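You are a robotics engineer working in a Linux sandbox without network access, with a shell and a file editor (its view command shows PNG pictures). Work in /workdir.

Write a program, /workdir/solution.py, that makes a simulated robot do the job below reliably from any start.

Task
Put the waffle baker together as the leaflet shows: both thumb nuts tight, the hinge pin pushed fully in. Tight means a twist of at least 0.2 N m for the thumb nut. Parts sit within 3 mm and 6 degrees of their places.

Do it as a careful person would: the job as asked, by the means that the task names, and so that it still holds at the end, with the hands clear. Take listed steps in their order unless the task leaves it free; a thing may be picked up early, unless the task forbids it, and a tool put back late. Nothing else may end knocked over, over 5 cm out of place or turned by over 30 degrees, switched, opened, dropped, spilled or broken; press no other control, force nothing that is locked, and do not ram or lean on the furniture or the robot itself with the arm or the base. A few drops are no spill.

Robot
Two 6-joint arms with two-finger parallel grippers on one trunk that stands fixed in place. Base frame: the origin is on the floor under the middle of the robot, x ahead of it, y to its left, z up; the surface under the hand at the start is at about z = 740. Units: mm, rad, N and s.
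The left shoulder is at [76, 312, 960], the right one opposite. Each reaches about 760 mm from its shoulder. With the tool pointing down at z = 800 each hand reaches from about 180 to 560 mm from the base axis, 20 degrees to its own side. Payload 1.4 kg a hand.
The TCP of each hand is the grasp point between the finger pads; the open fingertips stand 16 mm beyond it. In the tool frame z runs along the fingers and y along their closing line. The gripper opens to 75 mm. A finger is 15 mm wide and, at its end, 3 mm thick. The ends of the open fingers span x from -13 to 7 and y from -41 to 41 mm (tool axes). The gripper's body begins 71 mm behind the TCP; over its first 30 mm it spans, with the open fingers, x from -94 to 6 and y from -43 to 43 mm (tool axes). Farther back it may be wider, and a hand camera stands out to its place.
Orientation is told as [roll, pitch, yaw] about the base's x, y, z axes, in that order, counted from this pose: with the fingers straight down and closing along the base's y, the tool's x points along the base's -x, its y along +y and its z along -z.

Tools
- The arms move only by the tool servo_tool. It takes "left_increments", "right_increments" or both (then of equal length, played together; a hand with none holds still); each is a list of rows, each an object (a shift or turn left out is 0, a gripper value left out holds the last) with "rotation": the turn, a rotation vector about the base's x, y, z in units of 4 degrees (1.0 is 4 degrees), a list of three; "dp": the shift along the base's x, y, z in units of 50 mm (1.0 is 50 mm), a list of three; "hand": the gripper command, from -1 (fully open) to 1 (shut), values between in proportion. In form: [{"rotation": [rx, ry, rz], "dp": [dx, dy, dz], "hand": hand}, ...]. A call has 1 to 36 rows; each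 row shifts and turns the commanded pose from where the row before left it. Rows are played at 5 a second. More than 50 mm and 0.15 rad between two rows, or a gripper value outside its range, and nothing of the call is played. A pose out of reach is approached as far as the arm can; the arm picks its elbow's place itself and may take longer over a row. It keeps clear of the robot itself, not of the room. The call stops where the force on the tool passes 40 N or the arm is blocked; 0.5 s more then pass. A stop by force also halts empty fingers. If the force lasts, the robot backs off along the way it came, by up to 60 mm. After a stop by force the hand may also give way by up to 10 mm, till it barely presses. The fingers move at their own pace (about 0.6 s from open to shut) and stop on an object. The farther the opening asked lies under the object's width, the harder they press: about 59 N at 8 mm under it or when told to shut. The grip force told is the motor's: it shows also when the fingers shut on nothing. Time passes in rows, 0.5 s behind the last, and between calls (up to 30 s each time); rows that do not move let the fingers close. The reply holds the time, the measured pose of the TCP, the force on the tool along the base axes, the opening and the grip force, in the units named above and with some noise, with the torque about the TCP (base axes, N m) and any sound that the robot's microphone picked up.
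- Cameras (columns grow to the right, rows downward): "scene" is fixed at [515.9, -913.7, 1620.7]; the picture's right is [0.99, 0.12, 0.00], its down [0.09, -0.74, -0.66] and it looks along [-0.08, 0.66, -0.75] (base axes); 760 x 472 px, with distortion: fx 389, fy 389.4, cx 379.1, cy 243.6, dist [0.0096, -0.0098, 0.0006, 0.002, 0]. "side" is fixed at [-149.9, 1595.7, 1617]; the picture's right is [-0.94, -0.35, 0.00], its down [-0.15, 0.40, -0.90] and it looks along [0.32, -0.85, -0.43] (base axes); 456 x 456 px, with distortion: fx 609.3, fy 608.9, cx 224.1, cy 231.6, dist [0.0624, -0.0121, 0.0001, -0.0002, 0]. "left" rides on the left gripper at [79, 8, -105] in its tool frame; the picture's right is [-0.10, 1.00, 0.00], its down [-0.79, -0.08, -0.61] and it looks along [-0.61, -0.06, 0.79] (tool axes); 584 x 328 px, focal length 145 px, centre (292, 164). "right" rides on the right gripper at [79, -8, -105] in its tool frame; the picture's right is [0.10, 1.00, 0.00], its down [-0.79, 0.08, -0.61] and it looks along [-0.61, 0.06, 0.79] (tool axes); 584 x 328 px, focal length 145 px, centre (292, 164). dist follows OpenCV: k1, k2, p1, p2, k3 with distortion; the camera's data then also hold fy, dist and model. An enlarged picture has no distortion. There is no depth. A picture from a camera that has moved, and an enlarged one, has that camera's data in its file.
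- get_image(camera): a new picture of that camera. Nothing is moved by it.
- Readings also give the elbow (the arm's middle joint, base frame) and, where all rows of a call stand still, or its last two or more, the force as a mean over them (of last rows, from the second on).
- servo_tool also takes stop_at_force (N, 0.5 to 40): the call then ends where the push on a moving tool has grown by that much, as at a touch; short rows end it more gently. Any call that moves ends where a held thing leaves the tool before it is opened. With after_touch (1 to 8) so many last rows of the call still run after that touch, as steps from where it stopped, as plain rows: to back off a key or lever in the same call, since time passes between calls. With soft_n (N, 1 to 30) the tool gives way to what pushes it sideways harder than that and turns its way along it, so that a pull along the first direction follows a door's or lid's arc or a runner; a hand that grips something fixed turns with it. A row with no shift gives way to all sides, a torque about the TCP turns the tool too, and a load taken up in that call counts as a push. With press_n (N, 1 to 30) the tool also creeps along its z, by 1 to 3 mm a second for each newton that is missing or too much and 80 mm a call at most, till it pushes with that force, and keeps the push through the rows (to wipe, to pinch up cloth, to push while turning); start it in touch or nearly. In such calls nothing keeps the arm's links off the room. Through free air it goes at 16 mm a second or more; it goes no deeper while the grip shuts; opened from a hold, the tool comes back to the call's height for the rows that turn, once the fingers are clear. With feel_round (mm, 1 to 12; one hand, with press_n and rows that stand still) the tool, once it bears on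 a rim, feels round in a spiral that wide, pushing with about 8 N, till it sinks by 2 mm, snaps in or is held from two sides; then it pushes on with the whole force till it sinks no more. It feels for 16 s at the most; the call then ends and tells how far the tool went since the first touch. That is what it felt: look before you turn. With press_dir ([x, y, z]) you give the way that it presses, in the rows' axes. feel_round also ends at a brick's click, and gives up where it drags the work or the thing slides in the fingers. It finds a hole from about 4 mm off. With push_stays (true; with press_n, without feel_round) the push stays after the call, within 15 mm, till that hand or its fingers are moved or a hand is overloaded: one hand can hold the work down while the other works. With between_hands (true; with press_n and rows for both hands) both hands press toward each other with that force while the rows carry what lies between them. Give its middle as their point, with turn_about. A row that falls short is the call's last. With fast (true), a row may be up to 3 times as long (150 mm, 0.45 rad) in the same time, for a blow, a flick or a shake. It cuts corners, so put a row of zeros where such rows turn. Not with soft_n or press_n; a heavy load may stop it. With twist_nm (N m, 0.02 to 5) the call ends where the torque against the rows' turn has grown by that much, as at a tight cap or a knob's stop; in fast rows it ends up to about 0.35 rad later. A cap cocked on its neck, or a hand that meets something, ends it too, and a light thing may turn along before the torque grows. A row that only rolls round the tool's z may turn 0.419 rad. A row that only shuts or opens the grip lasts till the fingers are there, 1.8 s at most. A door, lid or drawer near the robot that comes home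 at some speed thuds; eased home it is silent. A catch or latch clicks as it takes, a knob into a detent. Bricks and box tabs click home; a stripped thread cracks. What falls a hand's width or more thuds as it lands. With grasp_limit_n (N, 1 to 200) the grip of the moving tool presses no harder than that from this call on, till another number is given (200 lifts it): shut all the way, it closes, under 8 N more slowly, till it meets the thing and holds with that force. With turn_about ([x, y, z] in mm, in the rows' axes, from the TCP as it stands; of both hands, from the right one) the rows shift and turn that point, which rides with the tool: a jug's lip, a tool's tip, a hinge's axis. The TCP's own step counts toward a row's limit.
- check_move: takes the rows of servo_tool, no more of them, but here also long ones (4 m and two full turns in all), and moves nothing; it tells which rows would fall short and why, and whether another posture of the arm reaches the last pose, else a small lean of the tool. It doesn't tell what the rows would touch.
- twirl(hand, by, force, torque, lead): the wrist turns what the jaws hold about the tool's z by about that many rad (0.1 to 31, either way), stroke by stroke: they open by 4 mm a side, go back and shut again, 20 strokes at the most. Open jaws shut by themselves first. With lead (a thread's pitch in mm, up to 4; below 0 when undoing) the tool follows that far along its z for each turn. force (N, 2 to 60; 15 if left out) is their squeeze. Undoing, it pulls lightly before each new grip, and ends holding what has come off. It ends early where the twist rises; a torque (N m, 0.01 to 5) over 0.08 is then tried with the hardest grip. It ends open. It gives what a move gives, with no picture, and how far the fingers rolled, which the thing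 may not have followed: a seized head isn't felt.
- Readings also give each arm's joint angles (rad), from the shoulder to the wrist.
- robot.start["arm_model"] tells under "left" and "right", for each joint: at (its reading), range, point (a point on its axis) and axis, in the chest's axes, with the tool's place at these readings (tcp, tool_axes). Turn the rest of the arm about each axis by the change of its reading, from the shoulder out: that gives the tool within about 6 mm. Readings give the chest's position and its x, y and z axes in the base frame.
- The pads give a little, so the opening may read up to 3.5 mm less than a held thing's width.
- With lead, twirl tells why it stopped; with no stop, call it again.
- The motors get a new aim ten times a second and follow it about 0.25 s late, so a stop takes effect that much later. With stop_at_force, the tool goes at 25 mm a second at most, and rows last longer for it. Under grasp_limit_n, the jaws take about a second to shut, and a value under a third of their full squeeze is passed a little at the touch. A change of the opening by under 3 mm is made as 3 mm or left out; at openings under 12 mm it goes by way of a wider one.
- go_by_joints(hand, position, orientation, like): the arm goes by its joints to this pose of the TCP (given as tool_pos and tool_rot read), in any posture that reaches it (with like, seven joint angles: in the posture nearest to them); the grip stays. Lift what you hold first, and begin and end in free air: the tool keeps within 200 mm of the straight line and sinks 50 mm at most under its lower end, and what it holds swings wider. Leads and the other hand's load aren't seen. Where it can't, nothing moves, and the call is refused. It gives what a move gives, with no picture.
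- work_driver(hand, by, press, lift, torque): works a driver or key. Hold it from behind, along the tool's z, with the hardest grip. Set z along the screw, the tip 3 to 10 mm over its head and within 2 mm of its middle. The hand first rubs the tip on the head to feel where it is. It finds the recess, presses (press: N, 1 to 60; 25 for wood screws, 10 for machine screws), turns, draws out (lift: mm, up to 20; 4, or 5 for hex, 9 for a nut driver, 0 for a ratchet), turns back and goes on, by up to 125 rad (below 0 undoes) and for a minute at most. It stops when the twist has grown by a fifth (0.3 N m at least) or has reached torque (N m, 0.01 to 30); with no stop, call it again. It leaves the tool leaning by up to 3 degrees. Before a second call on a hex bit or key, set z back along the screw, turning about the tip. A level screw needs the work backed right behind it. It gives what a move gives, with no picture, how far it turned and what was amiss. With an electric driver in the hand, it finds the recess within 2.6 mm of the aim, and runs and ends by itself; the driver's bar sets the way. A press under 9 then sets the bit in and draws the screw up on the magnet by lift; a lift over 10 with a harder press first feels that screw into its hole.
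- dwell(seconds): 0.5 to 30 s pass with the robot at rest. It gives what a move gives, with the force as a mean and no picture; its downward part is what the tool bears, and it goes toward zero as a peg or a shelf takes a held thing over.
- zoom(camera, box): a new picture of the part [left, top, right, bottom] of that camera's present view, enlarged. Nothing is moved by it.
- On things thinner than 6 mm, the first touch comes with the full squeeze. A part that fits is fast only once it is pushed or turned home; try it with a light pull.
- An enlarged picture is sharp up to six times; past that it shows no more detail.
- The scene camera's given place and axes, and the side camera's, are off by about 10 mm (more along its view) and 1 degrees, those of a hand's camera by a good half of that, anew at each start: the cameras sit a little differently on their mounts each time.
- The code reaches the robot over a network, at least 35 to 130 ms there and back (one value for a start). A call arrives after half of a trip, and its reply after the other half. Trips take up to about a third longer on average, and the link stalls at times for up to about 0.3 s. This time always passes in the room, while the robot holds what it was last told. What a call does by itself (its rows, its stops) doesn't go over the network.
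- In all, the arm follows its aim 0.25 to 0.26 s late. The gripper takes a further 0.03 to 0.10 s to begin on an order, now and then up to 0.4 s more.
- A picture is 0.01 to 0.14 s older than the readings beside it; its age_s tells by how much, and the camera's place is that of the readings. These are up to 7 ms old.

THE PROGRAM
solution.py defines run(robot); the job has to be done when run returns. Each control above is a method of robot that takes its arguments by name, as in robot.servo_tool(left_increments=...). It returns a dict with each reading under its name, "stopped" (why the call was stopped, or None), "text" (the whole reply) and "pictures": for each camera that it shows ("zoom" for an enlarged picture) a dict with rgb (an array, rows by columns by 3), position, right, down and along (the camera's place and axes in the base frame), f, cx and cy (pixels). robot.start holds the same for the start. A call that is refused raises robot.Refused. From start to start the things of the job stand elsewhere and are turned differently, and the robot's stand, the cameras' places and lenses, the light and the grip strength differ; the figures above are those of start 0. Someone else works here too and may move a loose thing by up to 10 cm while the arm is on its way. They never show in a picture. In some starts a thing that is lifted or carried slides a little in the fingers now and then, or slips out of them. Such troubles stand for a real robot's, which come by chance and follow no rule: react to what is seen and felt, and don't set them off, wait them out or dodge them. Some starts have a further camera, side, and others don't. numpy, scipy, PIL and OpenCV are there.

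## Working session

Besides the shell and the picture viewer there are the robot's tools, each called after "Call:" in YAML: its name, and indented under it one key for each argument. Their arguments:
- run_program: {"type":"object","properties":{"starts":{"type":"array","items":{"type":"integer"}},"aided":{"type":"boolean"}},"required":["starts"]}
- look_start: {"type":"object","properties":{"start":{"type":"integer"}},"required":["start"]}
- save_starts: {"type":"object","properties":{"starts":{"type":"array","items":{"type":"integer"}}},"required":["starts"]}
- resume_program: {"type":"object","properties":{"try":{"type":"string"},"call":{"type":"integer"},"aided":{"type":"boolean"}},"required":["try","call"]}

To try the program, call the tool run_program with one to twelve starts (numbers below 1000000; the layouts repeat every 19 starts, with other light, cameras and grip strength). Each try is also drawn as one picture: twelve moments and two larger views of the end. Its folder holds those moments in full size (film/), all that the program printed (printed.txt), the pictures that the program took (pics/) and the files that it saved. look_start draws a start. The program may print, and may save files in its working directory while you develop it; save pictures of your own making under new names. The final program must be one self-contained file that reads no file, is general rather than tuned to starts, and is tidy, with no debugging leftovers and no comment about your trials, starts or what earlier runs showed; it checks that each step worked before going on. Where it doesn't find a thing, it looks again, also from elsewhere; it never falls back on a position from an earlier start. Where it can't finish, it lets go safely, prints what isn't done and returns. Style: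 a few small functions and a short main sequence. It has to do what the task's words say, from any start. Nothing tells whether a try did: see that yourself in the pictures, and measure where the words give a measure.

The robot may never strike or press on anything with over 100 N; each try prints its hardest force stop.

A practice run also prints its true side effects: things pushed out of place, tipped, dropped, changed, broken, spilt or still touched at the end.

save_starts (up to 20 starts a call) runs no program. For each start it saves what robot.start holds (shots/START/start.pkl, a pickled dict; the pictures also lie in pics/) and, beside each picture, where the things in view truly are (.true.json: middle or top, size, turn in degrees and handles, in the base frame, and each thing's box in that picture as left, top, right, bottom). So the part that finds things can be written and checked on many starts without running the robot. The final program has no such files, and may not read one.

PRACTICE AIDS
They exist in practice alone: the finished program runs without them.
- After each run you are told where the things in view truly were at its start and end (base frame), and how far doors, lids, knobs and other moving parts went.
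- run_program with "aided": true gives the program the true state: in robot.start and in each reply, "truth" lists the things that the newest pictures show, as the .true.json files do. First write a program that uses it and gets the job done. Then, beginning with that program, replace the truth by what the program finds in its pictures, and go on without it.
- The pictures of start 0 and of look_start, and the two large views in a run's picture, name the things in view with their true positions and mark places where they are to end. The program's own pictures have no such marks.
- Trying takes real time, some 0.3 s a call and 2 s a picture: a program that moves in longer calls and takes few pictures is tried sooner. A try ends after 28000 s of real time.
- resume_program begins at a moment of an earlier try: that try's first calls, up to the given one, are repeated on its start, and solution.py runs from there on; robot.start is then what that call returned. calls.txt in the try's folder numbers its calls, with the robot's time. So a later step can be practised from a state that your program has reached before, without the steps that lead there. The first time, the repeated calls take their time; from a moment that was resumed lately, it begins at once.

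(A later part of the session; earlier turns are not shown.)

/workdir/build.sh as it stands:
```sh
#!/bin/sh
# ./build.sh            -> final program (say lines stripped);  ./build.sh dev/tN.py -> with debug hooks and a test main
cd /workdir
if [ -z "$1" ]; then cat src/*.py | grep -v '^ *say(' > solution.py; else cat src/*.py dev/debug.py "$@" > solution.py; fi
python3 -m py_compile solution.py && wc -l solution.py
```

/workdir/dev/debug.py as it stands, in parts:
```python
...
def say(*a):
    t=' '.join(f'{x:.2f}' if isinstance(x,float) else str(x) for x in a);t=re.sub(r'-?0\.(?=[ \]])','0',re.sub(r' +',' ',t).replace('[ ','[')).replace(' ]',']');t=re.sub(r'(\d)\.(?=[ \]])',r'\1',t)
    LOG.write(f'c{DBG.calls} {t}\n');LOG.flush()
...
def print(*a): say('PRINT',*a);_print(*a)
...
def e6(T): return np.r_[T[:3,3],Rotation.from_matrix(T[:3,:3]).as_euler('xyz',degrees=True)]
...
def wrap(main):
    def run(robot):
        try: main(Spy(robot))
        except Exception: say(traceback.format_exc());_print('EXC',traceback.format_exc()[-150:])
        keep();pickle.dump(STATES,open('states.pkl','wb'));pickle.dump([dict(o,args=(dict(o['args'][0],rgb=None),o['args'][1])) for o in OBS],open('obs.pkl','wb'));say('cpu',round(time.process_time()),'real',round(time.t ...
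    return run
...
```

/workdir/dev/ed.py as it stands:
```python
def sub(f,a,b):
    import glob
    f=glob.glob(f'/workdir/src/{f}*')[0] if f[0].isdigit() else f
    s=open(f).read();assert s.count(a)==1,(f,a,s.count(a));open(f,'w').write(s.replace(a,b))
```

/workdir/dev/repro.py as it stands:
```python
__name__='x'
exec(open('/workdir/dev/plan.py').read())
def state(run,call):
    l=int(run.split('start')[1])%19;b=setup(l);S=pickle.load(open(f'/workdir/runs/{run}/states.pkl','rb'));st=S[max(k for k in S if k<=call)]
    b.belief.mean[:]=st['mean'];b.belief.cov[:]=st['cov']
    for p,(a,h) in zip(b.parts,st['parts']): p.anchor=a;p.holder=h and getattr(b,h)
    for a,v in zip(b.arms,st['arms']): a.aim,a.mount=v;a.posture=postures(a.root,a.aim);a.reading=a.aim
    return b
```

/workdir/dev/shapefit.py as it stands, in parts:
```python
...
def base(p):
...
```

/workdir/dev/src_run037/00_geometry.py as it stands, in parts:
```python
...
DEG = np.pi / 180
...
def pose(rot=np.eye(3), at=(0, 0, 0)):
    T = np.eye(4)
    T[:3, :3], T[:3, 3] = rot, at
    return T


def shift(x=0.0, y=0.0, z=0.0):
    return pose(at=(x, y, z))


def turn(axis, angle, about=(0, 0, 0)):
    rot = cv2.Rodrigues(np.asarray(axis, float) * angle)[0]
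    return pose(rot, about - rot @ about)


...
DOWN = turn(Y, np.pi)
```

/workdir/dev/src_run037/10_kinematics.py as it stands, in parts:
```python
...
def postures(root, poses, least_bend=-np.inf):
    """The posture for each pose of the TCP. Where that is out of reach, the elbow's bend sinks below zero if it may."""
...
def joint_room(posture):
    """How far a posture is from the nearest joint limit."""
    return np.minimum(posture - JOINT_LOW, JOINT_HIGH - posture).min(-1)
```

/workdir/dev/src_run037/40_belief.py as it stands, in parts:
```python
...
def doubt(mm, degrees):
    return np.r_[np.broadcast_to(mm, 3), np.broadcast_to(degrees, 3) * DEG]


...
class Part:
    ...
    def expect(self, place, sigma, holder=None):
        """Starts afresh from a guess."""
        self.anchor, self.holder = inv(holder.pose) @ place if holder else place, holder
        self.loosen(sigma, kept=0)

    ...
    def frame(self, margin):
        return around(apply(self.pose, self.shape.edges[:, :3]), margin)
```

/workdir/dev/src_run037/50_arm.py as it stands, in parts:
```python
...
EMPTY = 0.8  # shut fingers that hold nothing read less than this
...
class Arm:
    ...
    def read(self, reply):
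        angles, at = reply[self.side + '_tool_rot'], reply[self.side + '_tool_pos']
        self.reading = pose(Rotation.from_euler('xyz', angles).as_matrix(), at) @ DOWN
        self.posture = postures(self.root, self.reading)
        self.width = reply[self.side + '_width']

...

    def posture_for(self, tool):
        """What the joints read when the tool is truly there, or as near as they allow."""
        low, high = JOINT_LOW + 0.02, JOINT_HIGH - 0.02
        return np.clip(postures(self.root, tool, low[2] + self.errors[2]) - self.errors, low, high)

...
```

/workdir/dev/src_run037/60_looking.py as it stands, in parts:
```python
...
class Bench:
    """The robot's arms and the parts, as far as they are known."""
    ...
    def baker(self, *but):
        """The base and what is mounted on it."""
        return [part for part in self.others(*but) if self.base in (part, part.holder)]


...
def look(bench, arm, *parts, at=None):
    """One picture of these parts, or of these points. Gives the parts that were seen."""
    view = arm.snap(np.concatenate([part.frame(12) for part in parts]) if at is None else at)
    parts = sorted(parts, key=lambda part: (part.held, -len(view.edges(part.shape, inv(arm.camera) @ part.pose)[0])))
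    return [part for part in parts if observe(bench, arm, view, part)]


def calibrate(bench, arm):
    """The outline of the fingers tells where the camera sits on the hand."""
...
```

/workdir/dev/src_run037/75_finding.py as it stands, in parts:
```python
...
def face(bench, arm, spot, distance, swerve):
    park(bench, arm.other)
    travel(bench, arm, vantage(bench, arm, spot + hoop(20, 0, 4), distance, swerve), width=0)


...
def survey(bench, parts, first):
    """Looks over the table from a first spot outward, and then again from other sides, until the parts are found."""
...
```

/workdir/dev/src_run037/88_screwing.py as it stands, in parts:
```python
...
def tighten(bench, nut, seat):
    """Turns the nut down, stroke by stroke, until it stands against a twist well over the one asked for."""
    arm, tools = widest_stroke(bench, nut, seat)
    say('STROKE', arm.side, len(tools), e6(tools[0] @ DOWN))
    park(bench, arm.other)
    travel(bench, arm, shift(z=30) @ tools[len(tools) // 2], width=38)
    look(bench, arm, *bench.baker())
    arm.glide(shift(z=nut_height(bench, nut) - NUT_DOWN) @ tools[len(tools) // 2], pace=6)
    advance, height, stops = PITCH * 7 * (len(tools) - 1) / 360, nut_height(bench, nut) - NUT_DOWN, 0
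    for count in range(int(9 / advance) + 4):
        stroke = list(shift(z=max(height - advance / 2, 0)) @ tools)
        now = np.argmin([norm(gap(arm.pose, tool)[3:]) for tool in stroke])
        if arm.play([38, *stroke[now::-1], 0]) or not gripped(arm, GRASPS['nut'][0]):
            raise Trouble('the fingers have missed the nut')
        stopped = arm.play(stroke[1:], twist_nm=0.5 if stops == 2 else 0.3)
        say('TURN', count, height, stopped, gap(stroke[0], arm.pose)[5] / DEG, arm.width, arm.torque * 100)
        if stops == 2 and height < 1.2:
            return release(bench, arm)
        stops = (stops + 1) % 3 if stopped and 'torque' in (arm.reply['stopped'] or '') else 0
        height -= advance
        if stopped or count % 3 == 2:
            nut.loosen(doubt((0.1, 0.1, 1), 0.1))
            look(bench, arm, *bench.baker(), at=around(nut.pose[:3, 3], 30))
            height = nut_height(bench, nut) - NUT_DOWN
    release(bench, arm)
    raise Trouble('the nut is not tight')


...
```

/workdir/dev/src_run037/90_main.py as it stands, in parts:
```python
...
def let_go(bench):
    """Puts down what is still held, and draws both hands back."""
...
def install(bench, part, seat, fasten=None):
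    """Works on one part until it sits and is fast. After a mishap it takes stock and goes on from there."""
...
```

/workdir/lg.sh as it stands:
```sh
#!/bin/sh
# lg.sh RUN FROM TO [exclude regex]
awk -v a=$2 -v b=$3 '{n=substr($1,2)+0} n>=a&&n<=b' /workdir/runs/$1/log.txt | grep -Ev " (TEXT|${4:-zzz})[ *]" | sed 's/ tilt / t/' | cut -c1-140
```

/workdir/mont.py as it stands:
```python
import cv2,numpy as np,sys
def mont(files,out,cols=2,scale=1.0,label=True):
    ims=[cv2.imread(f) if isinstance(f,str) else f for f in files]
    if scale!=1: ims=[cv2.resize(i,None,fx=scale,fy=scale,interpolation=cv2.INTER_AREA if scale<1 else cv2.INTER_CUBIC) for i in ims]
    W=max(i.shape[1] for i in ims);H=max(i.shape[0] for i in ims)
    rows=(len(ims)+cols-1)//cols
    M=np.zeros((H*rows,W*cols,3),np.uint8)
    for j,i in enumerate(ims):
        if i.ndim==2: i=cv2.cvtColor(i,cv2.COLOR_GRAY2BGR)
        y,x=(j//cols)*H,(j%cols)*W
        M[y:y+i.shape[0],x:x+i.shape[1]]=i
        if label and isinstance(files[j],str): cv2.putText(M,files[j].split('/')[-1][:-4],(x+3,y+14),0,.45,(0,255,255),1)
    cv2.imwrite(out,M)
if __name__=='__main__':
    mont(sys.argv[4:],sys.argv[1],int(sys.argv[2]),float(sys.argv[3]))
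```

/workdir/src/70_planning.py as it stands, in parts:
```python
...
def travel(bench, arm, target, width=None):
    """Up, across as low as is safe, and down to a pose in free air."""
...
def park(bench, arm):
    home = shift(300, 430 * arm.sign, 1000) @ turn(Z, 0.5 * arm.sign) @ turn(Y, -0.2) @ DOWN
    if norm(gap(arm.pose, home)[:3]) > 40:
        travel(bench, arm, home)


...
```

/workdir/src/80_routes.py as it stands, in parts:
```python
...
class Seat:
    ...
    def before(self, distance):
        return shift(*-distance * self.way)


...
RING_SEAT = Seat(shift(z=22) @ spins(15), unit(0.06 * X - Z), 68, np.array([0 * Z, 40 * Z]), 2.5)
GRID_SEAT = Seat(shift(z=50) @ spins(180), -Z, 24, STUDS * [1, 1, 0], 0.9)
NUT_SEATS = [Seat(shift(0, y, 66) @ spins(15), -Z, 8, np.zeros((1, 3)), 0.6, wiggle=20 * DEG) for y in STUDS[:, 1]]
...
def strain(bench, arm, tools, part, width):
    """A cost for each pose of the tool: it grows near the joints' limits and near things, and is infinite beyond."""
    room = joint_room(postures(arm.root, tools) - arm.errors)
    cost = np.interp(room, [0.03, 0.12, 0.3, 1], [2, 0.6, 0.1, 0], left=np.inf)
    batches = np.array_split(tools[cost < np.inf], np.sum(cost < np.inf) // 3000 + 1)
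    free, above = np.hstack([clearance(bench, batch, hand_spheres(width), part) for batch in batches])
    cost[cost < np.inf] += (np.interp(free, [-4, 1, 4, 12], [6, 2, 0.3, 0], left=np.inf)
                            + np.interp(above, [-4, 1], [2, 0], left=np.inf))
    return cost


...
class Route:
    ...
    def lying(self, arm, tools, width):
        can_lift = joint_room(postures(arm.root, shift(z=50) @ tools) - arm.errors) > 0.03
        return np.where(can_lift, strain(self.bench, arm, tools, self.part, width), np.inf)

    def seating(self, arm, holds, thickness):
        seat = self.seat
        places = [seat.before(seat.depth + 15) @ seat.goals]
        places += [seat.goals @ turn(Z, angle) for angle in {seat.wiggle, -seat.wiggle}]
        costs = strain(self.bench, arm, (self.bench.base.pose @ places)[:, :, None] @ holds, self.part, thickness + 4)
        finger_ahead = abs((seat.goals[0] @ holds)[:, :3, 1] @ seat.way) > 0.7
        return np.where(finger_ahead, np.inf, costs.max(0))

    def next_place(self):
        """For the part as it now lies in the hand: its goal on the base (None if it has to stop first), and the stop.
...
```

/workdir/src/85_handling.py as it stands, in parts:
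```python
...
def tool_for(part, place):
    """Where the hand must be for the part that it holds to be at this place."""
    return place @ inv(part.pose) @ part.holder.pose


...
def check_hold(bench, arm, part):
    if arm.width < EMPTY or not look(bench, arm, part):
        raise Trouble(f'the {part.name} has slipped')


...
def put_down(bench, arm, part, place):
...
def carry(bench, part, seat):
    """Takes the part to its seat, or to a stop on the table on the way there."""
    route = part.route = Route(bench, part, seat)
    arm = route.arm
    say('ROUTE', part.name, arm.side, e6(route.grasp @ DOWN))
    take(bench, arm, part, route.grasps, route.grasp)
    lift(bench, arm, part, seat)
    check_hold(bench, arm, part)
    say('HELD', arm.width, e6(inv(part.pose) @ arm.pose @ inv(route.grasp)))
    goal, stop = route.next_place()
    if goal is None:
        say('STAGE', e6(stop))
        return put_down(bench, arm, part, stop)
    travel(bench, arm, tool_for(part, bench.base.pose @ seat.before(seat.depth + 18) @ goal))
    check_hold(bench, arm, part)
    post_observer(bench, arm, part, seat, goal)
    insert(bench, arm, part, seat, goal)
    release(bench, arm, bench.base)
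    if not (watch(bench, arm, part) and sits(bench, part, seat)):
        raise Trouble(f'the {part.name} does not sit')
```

```bash
cd /workdir && ./lg.sh 038_start1904 155 185 | grep -E 'nut\*|INS|SHORT' | cut -c1-125; cat > dev/x3.py <<'EOF'
exec(open('/workdir/dev/repro.py').read())
np.set_printoptions(precision=2)
for c in (157,162,165,168,171,174,180,200):
    b=state('038_start1904',c);print(c,b.left.posture,b.left.errors,e6(b.left.aim@DOWN))
EOF
python3 dev/x3.py; ./lg.sh 038_start1901 0 20 | grep fingers | cut -c1-100
```

```text
c155 o78 l nut* q0.62 n43 inn [-0.9 0.7 1.5 0.3 -0.1 0] at [-220.6 491.5 22.3 0.3 -0.1 1.8] 
c157 o79 l nut* WIDE q0.48 n41 inn [-0.2 0 0 -3.8 -5.8 0] at [-1.9 98.5 96.3 -4 -5.5 14.6] 
c161 o82 l nut* q0.52 n41 inn [-0.5 0.3 0.4 0 -0.2 0] at [-6 97 93.7 -3.6 -5.4 14.5] 
c162 o83 r nut* q0.38 n50 inn [-3.3 -2.2 0.7 -0.5 -0.5 0.1] at [-5.8 96.9 93.6 -3.8 -5.6 14.5] 
c162 INS 0 d 27.58 miss 6.56 pressed 0 [1 -0.1 0.8]
c164 o84 l nut* q0.52 n41 inn [-0.1 0.2 0.3 0.3 -0.2 0] at [-4.9 97.5 80.6 -1.4 -1.9 14.6] 
c165 o85 r nut* q0.35 n46 inn [1.1 -2.7 -1.5 0.4 -0.5 -0.6] at [-2.6 96.4 78.9 -1.5 -2.3 14.6] 
c165 INS 1 d 12.93 miss 4.43 pressed 0 [-5.1 2.9 0]
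c167 o86 l nut* q0.51 n41 inn [-1 0.8 0.8 0.3 0 0] at [-10.3 100.2 74.4 -0.2 -0.6 14.6] 
c168 o87 r nut* q0.39 n43 inn [0.1 -1.1 0.1 0.1 -0.1 -0.2] at [-9.7 99.8 74.2 -0.2 -0.7 14.6] 
c168 INS 2 d 8.25 miss 9.72 pressed 0 [5.7 -2 1.6]
c170 o88 l nut* q0.51 n41 inn [-1.1 0.9 1 0.3 0.1 0] at [-12.8 104.2 72.4 0.4 0.1 15.1] 
c171 o89 r nut* q0.35 n46 inn [-2 -1.5 0.8 0.7 0 -0.1] at [-12.6 104.1 72.5 0.5 0 15] 
c171 INS 3 d 6.46 miss 13.25 pressed 0 [5 -2.8 -0.7]
c173 o90 l nut* q0.52 n41 inn [-1 0.7 0.9 0 0 0] at [-11.8 105.2 75.4 0.1 0 15.1] 
c174 o91 r nut* q0.46 n41 inn [0.2 -0.4 0.1 -0.1 0.1 -0.1] at [-11.6 105 75.4 0 0 15.1] 
c174 INS 4 d 9.44 miss 12.65 pressed 0 [4.5 -2.3 0.4]
c176 o92 l nut* q0.50 n41 inn [-1 0.7 1 0.1 -0.1 0] at [-9.9 104.3 74.1 0 -0.2 15.1] 
c177 o93 r nut* q0.39 n45 inn [-1.4 -1 0.5 0 0.3 0] at [-9.8 104.2 74.1 0 -0.2 15.1] 
c177 INS 5 d 8.13 miss 10.71 pressed 0 [4.2 -0.8 3.2]
c179 o94 l nut* q0.52 n41 inn [-0.9 0.7 0.9 0.1 -0.1 0] at [-9.8 104.2 74 0 -0.3 15.1] 
c180 o95 r nut* q0.41 n42 inn [-1.2 -0.6 0.5 0.3 0.1 0] at [-9.9 104.3 74.2 0.1 -0.3 15.1] 
c180 INS 6 d 8.20 miss 10.80 pressed 0.45 [1.2 -0.3 2.6]
c182 o96 l nut* q0.52 n41 inn [-0.9 0.6 0.9 -0.1 -0.1 0] at [-10.1 104.3 74.2 0.1 -0.4 15.1] 
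c183 o97 r nut* q0.41 n45 inn [-1.6 -1.1 0.6 0.2 -0.2 0] at [-10 104.3 74.3 0.2 -0.4 15.1] 
c183 INS 7 d 8.30 miss 10.87 pressed 1.60 [3.9 -1.6 3.1]
c185 o98 l nut* q0.51 n41 inn [-0.8 0.5 0.8 0 0 0] at [-10.1 104.4 74.3 0.2 -0.1 14.7] 
157 [-0.37  1.01  0.59  1.01  0.04  0.1 ] [-0.   -0.02  0.01 -0.05 -0.02 -0.02] [548, 112, 851, 0, -17, -15]
162 [-0.37  1.01  0.59  1.01  0.04  0.1 ] [-0.01 -0.01  0.01 -0.05 -0.01 -0.02] [548, 112, 851, 0, -17, -15]
165 [-0.36  1.17  0.31  1.21  0.04  0.1 ] [-0.01 -0.01  0.02 -0.06 -0.02 -0.02] [548, 115, 841, 1, -12, -15]
168 [-0.36  1.17  0.31  1.24  0.04  0.1 ] [-0.02 -0.01  0.02 -0.06 -0.02 -0.02] [542, 121, 839, 1, -10, -15]
171 [-0.35  1.18  0.31  1.24  0.04  0.1 ] [-0.02 -0.01  0.02 -0.06 -0.02 -0.02] [541, 124, 838, 1, -10, -14]
174 [-0.35  1.17  0.31  1.24  0.03  0.1 ] [-0.02 -0.01  0.02 -0.06 -0.02 -0.02] [542, 124, 840, 1, -10, -14]
180 [-0.35  1.18  0.31  1.24  0.03  0.1 ] [-0.01 -0.01  0.02 -0.06 -0.01 -0.02] [542, 123, 836, 1, -10, -14]
200 [-0.35  1.19  0.31  1.24  0.01  0.11] [-0.01 -0.01  0.02 -0.06 -0.01 -0.02] [539, 121, 829, 0, -9, -14]
c3 o1 l fingers* q0.71 n82 inn [-0.5 -1.5 -0.8 0 -0.3 0] at [298.2 429.2 998.4 179.9 11.5 -151.7] 
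c5 o2 l fingers* q0.62 n82 inn [0.2 0.1 -0.4 0 0.5 0.1] at [298.2 429 999.1 180 11.3 -151.4] 
c8 o3 r fingers* q0.50 n74 inn [10.3 5.7 -3.8 0.2 -0.3 -0.3] at [299 -430.4 999.9 -179.6 11.3 151.8]
c10 o4 r fingers* q0.52 n82 inn [0.4 0 -0.5 0.2 0.3 0.1] at [299 -430.2 999.7 -179.6 11.8 151.5] 
```

```bash
cd /workdir && python3 mont.py v/a.png 2 1 runs/038_start1901/o003.jpg runs/038_start1901/o004.jpg runs/038_start1901/o049.jpg runs/038_start1901/o060.jpg; for r in runs/038_* runs/034_*; do grep -A40 'ROUTE grid' $r/log.txt | grep -E 'DOWN|GRIP|HELD' | head -3 | awk '{gsub(/[\[\]]/,"")} $2=="DOWN"{printf "D %s,%s ",$4,$5} $2=="GRIP"{printf "G %s ",$5} $2=="HELD"{printf "H %s",$5}'; echo -n ' | '; done
```

```text
D 0.4,-3.3 G -0.9 D 1.2,-3.5  | D -0.5,-0.5 G -0.1 H 0 | D -1.3,-0.2 G -1 H 0.5 | D 0.2,0.1 G 0 H 0.1 | D 0.4,0.1 G 0.7 H 0.7 | D -0.6,1.5 G -0.8 H -0.4 | D -0.2,-0.6 G 0.2 H 0.2 | D -1.1,-2.2 G -0.6 D 0.9,-1.1  | D 0.3,-2.3 G 0 H 0 | D -0.4,0.1 G -0.8 H 0.1 | D -0.4,-0.2 G -0.4 H -1.1 | D -0.4,0.3 G -0.3 H -0.1 | D -0.8,-2.4 G -0.7 H 2.4 | D 1.9,-3.1 G 1 D -1.3,0.5  | D 0.4,-0.7 G 0.1 H -0.2 | D 0.4,-0.1 G 0.4 H 0 | D 0.2,0.3 G -0.7 H -0.6 | D -0.5,0.9 G -0.2 H 0 | D -1.4,-1 G -1.4 H -0.6 | D 0,0.7 G -0.3 H 0.1 | D -1.2,-1.2 G -0.5 H 0.1 | D 0.5,-2.3 G 1 H 0.4 | D 0.2,-0.8 G 0.2 H 0.2 | D 0.3,-0.5 G 0 H 0 | 
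```

View /workdir/v/a.png

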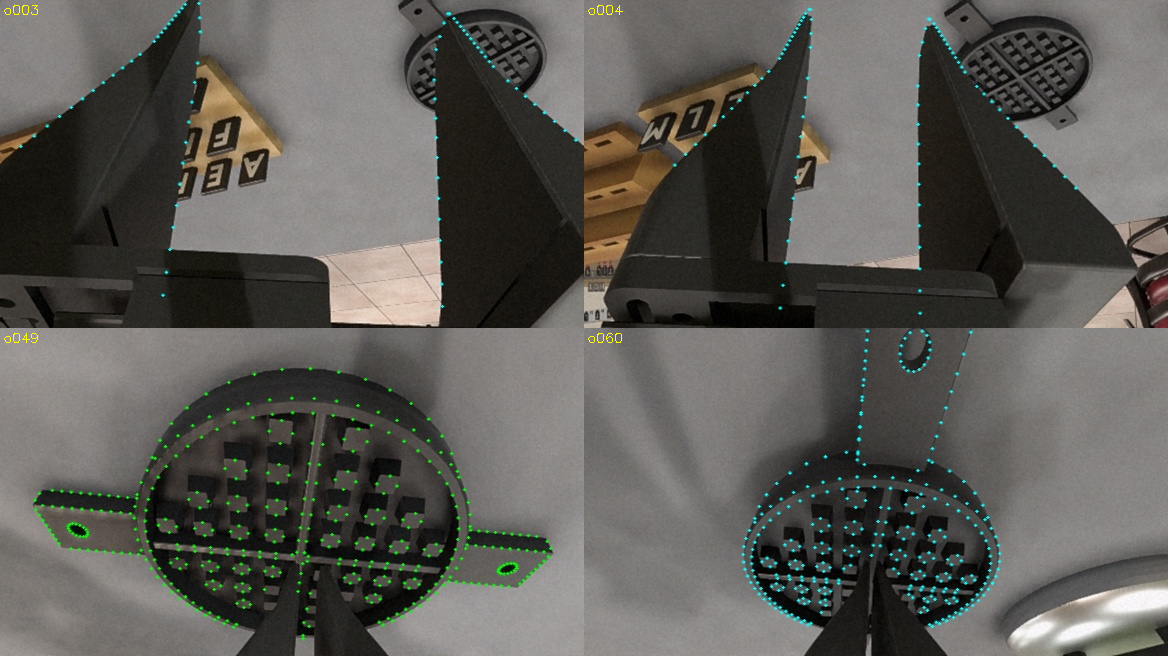

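```bash
cd /workdir && python3 - <<'EOF'
exec(open('/workdir/dev/ed.py').read())
sub('85', '''    goal, stop = route.next_place()
    if goal is None:
        say('STAGE', e6(stop))
        return put_down(bench, arm, part, stop)
    travel(bench, arm, tool_for(part, bench.base.pose @ seat.before(seat.depth + 18) @ goal))
    check_hold(bench, arm, part)
    post_observer''', '''    goal, stop = route.next_place()
    if goal is not None:
        travel(bench, arm, tool_for(part, bench.base.pose @ seat.before(seat.depth + 18) @ goal))
        check_hold(bench, arm, part)
    if goal is None or arm.room(tool_for(part, bench.base.pose @ seat.before(seat.depth) @ goal)) < 0:
        say('STAGE', e6(stop))
        return put_down(bench, arm, part, route.next_place()[1])
    post_observer''')
sub('85', "    goal, stop = route.next_place()\n", "    goal = route.next_place()[0]\n")
sub('85', "say('STAGE', e6(stop))", "say('STAGE', goal is None)")
sub('50', '''    def posture_for(self, tool):''', '''    def room(self, tools):
        """How far the joints are from their limits when the tool is truly there."""
        return joint_room(postures(self.root, tools) - self.errors)

    def posture_for(self, tool):''')
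sub('80', '''    room = joint_room(postures(arm.root, tools) - arm.errors)
    cost = np.interp(room, [0.03''', '''    cost = np.interp(arm.room(tools), [0.03''')
sub('80', '''        can_lift = joint_room(postures(arm.root, shift(z=50) @ tools) - arm.errors) > 0.03
''', '''        can_lift = arm.room(shift(z=50) @ tools) > 0.03
''')
sub('80', '''    def seating(self, arm, holds, thickness):
''', '''    def seating(self, arm, holds, thickness):
        """What each hold costs at each goal. An arm that is not stretched out can make up for a slide of the part."""
''')
sub('80', '''        costs = strain(self.bench, arm, (self.bench.base.pose @ places)[:, :, None] @ holds, self.part, thickness + 4)
''', '''        tools = (self.bench.base.pose @ places)[:, :, None] @ holds
        costs = strain(self.bench, arm, tools, self.part, thickness + 4)
        costs += np.interp(postures(arm.root, tools)[..., 2], [0.3, 0.9], [0.3, 0])
''')
sub('88', "        if stops == 2 and height < 1.2:\n", "        if stops == 2 and height < 1.2 and arm.width > EMPTY:\n")
EOF
(python3 dev/plan.py 0 1 2 3 4 5 6 7 8 9 > /tmp/p1 &  python3 dev/plan.py 10 11 12 13 14 15 16 17 18 > /tmp/p2; wait); cat /tmp/p1 /tmp/p2 | sed 's/(0.[0-3])//g' | cut -c1-170
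```

```text
0 ring:L20 grid:R30 nut:L25[l25 140] nut:R20[r5 133] lid:R35 pin:L10>320,30>R25(0.5) 23s
1 ring:L10 grid:R10>270,-70>L30 nut:L25[l15 133] nut:L40[r50 105] lid:R15>340,-140>L40 pin:L10>370,80>R45(1.2) 24s
2 ring:L20 grid:R40 nut:L-35>270,180>L15[l0 140] nut:L35[r25 133] lid:R45 pin:L10>320,230>R35(0.6) 29s
3 ring:L20 grid:R40 nut:L30[l5 133] nut:L40[r45 119] lid:R45 pin:L22>320,80>R35(0.8) 22s
4 ring:L20 grid:R30 nut:L25[l25 140] nut:L45[r25 133] lid:R40 pin:L14>320,130>R35(0.6) 22s
5 ring:R20 grid:R20 nut:R30[r30 140] nut:R20[r0 140] lid:R20 pin:L14>320,-20>R25 22s
6 ring:R30 grid:R20 nut:L35[l50 133] nut:R35[r5 133] lid:R10>480,-350>R30 pin:L10s>370,130>R25(0.4) 23s
7 ring:L10 grid:R40 nut:L30[l20 133] nut:L40[r20 140] lid:R45 pin:L10s>320,130>R35(0.6) 22s
8 ring:L20 grid:R40(0.4) nut:L40[l10 133] nut:L35[r35 133] lid:R10>340,-140>L35 pin:L14>320,130>R35(0.6) 24s
9 ring:R20 grid:R20 nut:L40[r40 140] nut:R15[r0 140] lid:R25 pin:L14>320,-20>R20 22s
10 ring:L20 grid:R20 nut:L35[l25 140] nut:R20[r0 140] lid:R25 pin:L-10(0.4)>270,80>R25 23s
11 ring:L20 grid:R30 nut:L15[l5 140] nut:L40[r15 133] lid:R40 pin:L10s>320,180>R35(0.6) 23s
12 ring:L20 grid:R40 nut:L20[l10 140] nut:R30[r15 140] lid:R40 pin:L-28(5.2)>320,80>R35(0.6) 23s
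13 ring:L20 grid:R10>270,-70>L20 nut:L45[l5 140] nut:L40[r50 112] lid:R20>340,-140>L35 pin:L14>320,130>R45(0.9) 24s
14 ring:L30 grid:R40 nut:L30[l35 133] nut:L5>370,130>R40[r50 119] lid:R45(0.8) pin:L10s>370,180>R45(0.9) 23s
15 ring:L40 grid:R40 nut:L40[l50 119] nut:R35[r50 126] lid:R45 pin:L20s>370,130>R35(0.8) 20s
16 ring:L10 grid:R20>270,-70>L30 nut:L25[l25 133] nut:L40[r50 105] lid:R20>410,-140>L40 pin:L10s>370,130>R45(0.9) 23s
17 ring:L20 grid:R40 nut:L30[l40 133] nut:L40[r25 140] lid:R45(0.4) pin:L14>320,130>R35(0.6) 22s
18 ring:L10 grid:R30 nut:L25[l10 133] nut:R20[r10 133] lid:R35 pin:L5>320,130>R35(0.6) 24s
```

```bash
cd /workdir && cat > dev/t13.py <<'EOF'

def run(robot):
    robot.start=dict(robot.start);robot.start['pictures']={s:robot.get_image(camera=s)['pictures'][s] for s in('left','right')}
    bench=Bench(robot)
    for arm in bench.arms: park(bench,arm);calibrate(bench,arm)
    bench.base.expect(shift(517,76,740)@turn(Z,1*DEG),doubt((3,3,.3),(.2,.2,1)))
    for q,seat in zip([bench.ring,bench.grid],[RING_SEAT,GRID_SEAT]): q.expect(bench.base.pose@seat.goals[0],doubt(1,1),bench.base)
    for arm,sw in((bench.right,0),(bench.right,25),(bench.left,0),(bench.left,-25)):
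        face(bench,arm,bench.base.pose[:3,3],420,sw);look(bench,arm,*bench.baker(),at=bench.base.frame(60))
    survey(bench,[bench.lid],(540,-150))
    nut=bench.nuts[0];nut.mishaps=1
    survey(bench,[nut],(195,310))
    install(bench,nut,NUT_SEATS[0])
    let_go(bench)
run=wrap(run)
EOF
./build.sh dev/t13.py
```

```text
1575 solution.py
```

Call:
resume_program:
  try: "038_start1902"
  call: 287

```text
start 1902: the program ran to its end; ended at 854 s after 100 calls; force stops 0; side effects: none; picture: runs/039_start1902/film.png
truly, at the start (base frame, mm): waffle baker base middle [501.0, 76.0, 784.0], turned -89.0 degrees; drip ring middle [471.0, 313.0, 750.0], turned -89.0 degrees; waffle grid middle [666.0, -379.0, 749.0], turned 93.0 degrees; waffle baker lid middle [547.0, -153.0, 770.0], turned -93.0 degrees; hinge pin middle [430.0, 504.0, 755.0], turned -82.0 degrees; thumb nut middle [199.0, 314.0, 749.0], turned -15.0 degrees; thumb nut middle [593.0, 228.0, 749.0], turned -3.0 degrees; small parts board middle [449.0, 503.0, 748.0], turned -98.0 degrees
truly, at the end (base frame, mm): waffle baker base middle [501.0, 76.0, 784.0], turned -89.0 degrees; drip ring middle [516.0, 76.0, 772.0], turned -165.0 degrees; waffle grid middle [517.0, 76.0, 799.0], turned 91.0 degrees; waffle baker lid middle [547.0, -153.0, 770.0], turned -93.0 degrees; hinge pin middle [430.0, 504.0, 755.0], turned -82.0 degrees; thumb nut middle [514.0, 176.0, 815.0], turned 85.0 degrees; thumb nut middle [593.0, 228.0, 749.0], turned -3.0 degrees; small parts board middle [449.0, 503.0, 748.0], turned -98.0 degrees; letter l tile middle [438.0, -650.0, 775.0], turned -89.0 degrees; letter f tile middle [508.0, -648.0, 775.0], turned -89.0 degrees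; letter l tile middle [439.0, -706.0, 775.0], turned -89.0 degrees; letter h tile middle [509.0, -704.0, 775.0], turned -89.0 degrees; letter a tile middle [578.0, -647.0, 775.0], turned -89.0 degrees; letter m tile middle [440.0, -762.0, 775.0], turned -89.0 degrees; tile holder middle [509.0, -704.0, 749.0], turned -89.0 degrees; letter e tile middle [579.0, -703.0, 775.0], turned -89.0 degrees
```

```bash
cd /workdir && ./lg.sh 039_start1902 0 100 | grep -E 'ROUTE|DOWN|GRIP|HELD|STOP|STAGE|SHORT' | cut -c1-100; ./build.sh dev/full.py; cp -r src dev/src_run039
```

```text
c29 ROUTE nut left [-6.1 0 0.9 180 50 0]
c36 DOWN [-0.7 0.7 -1 -0.3 0 -0.1] [3 2.5 6.4]
c37 GRIP 24.20 [0.2 1.9 -1 -0.6 0.5 -0.3] [2.3 0.9 7.6]
c39 HELD 24.20 [-1 -0.4 -2.1 0.3 -0.3 -0.6]
c39 STAGE True
c46 ROUTE nut left [-15 0 11.1 0 -70 0]
c57 DOWN [0.7 -1.1 -0.8 0.1 -0.1 -0.1] [0.3 -0.7 0.9]
c58 GRIP 24.40 [0.7 -0.7 0.1 0.1 -0.1 -0.2] [-1.7 0.7 1.4]
c60 HELD 24.40 [-0.2 0.4 -0.2 0.7 0.2 -0.1]
1562 solution.py
```

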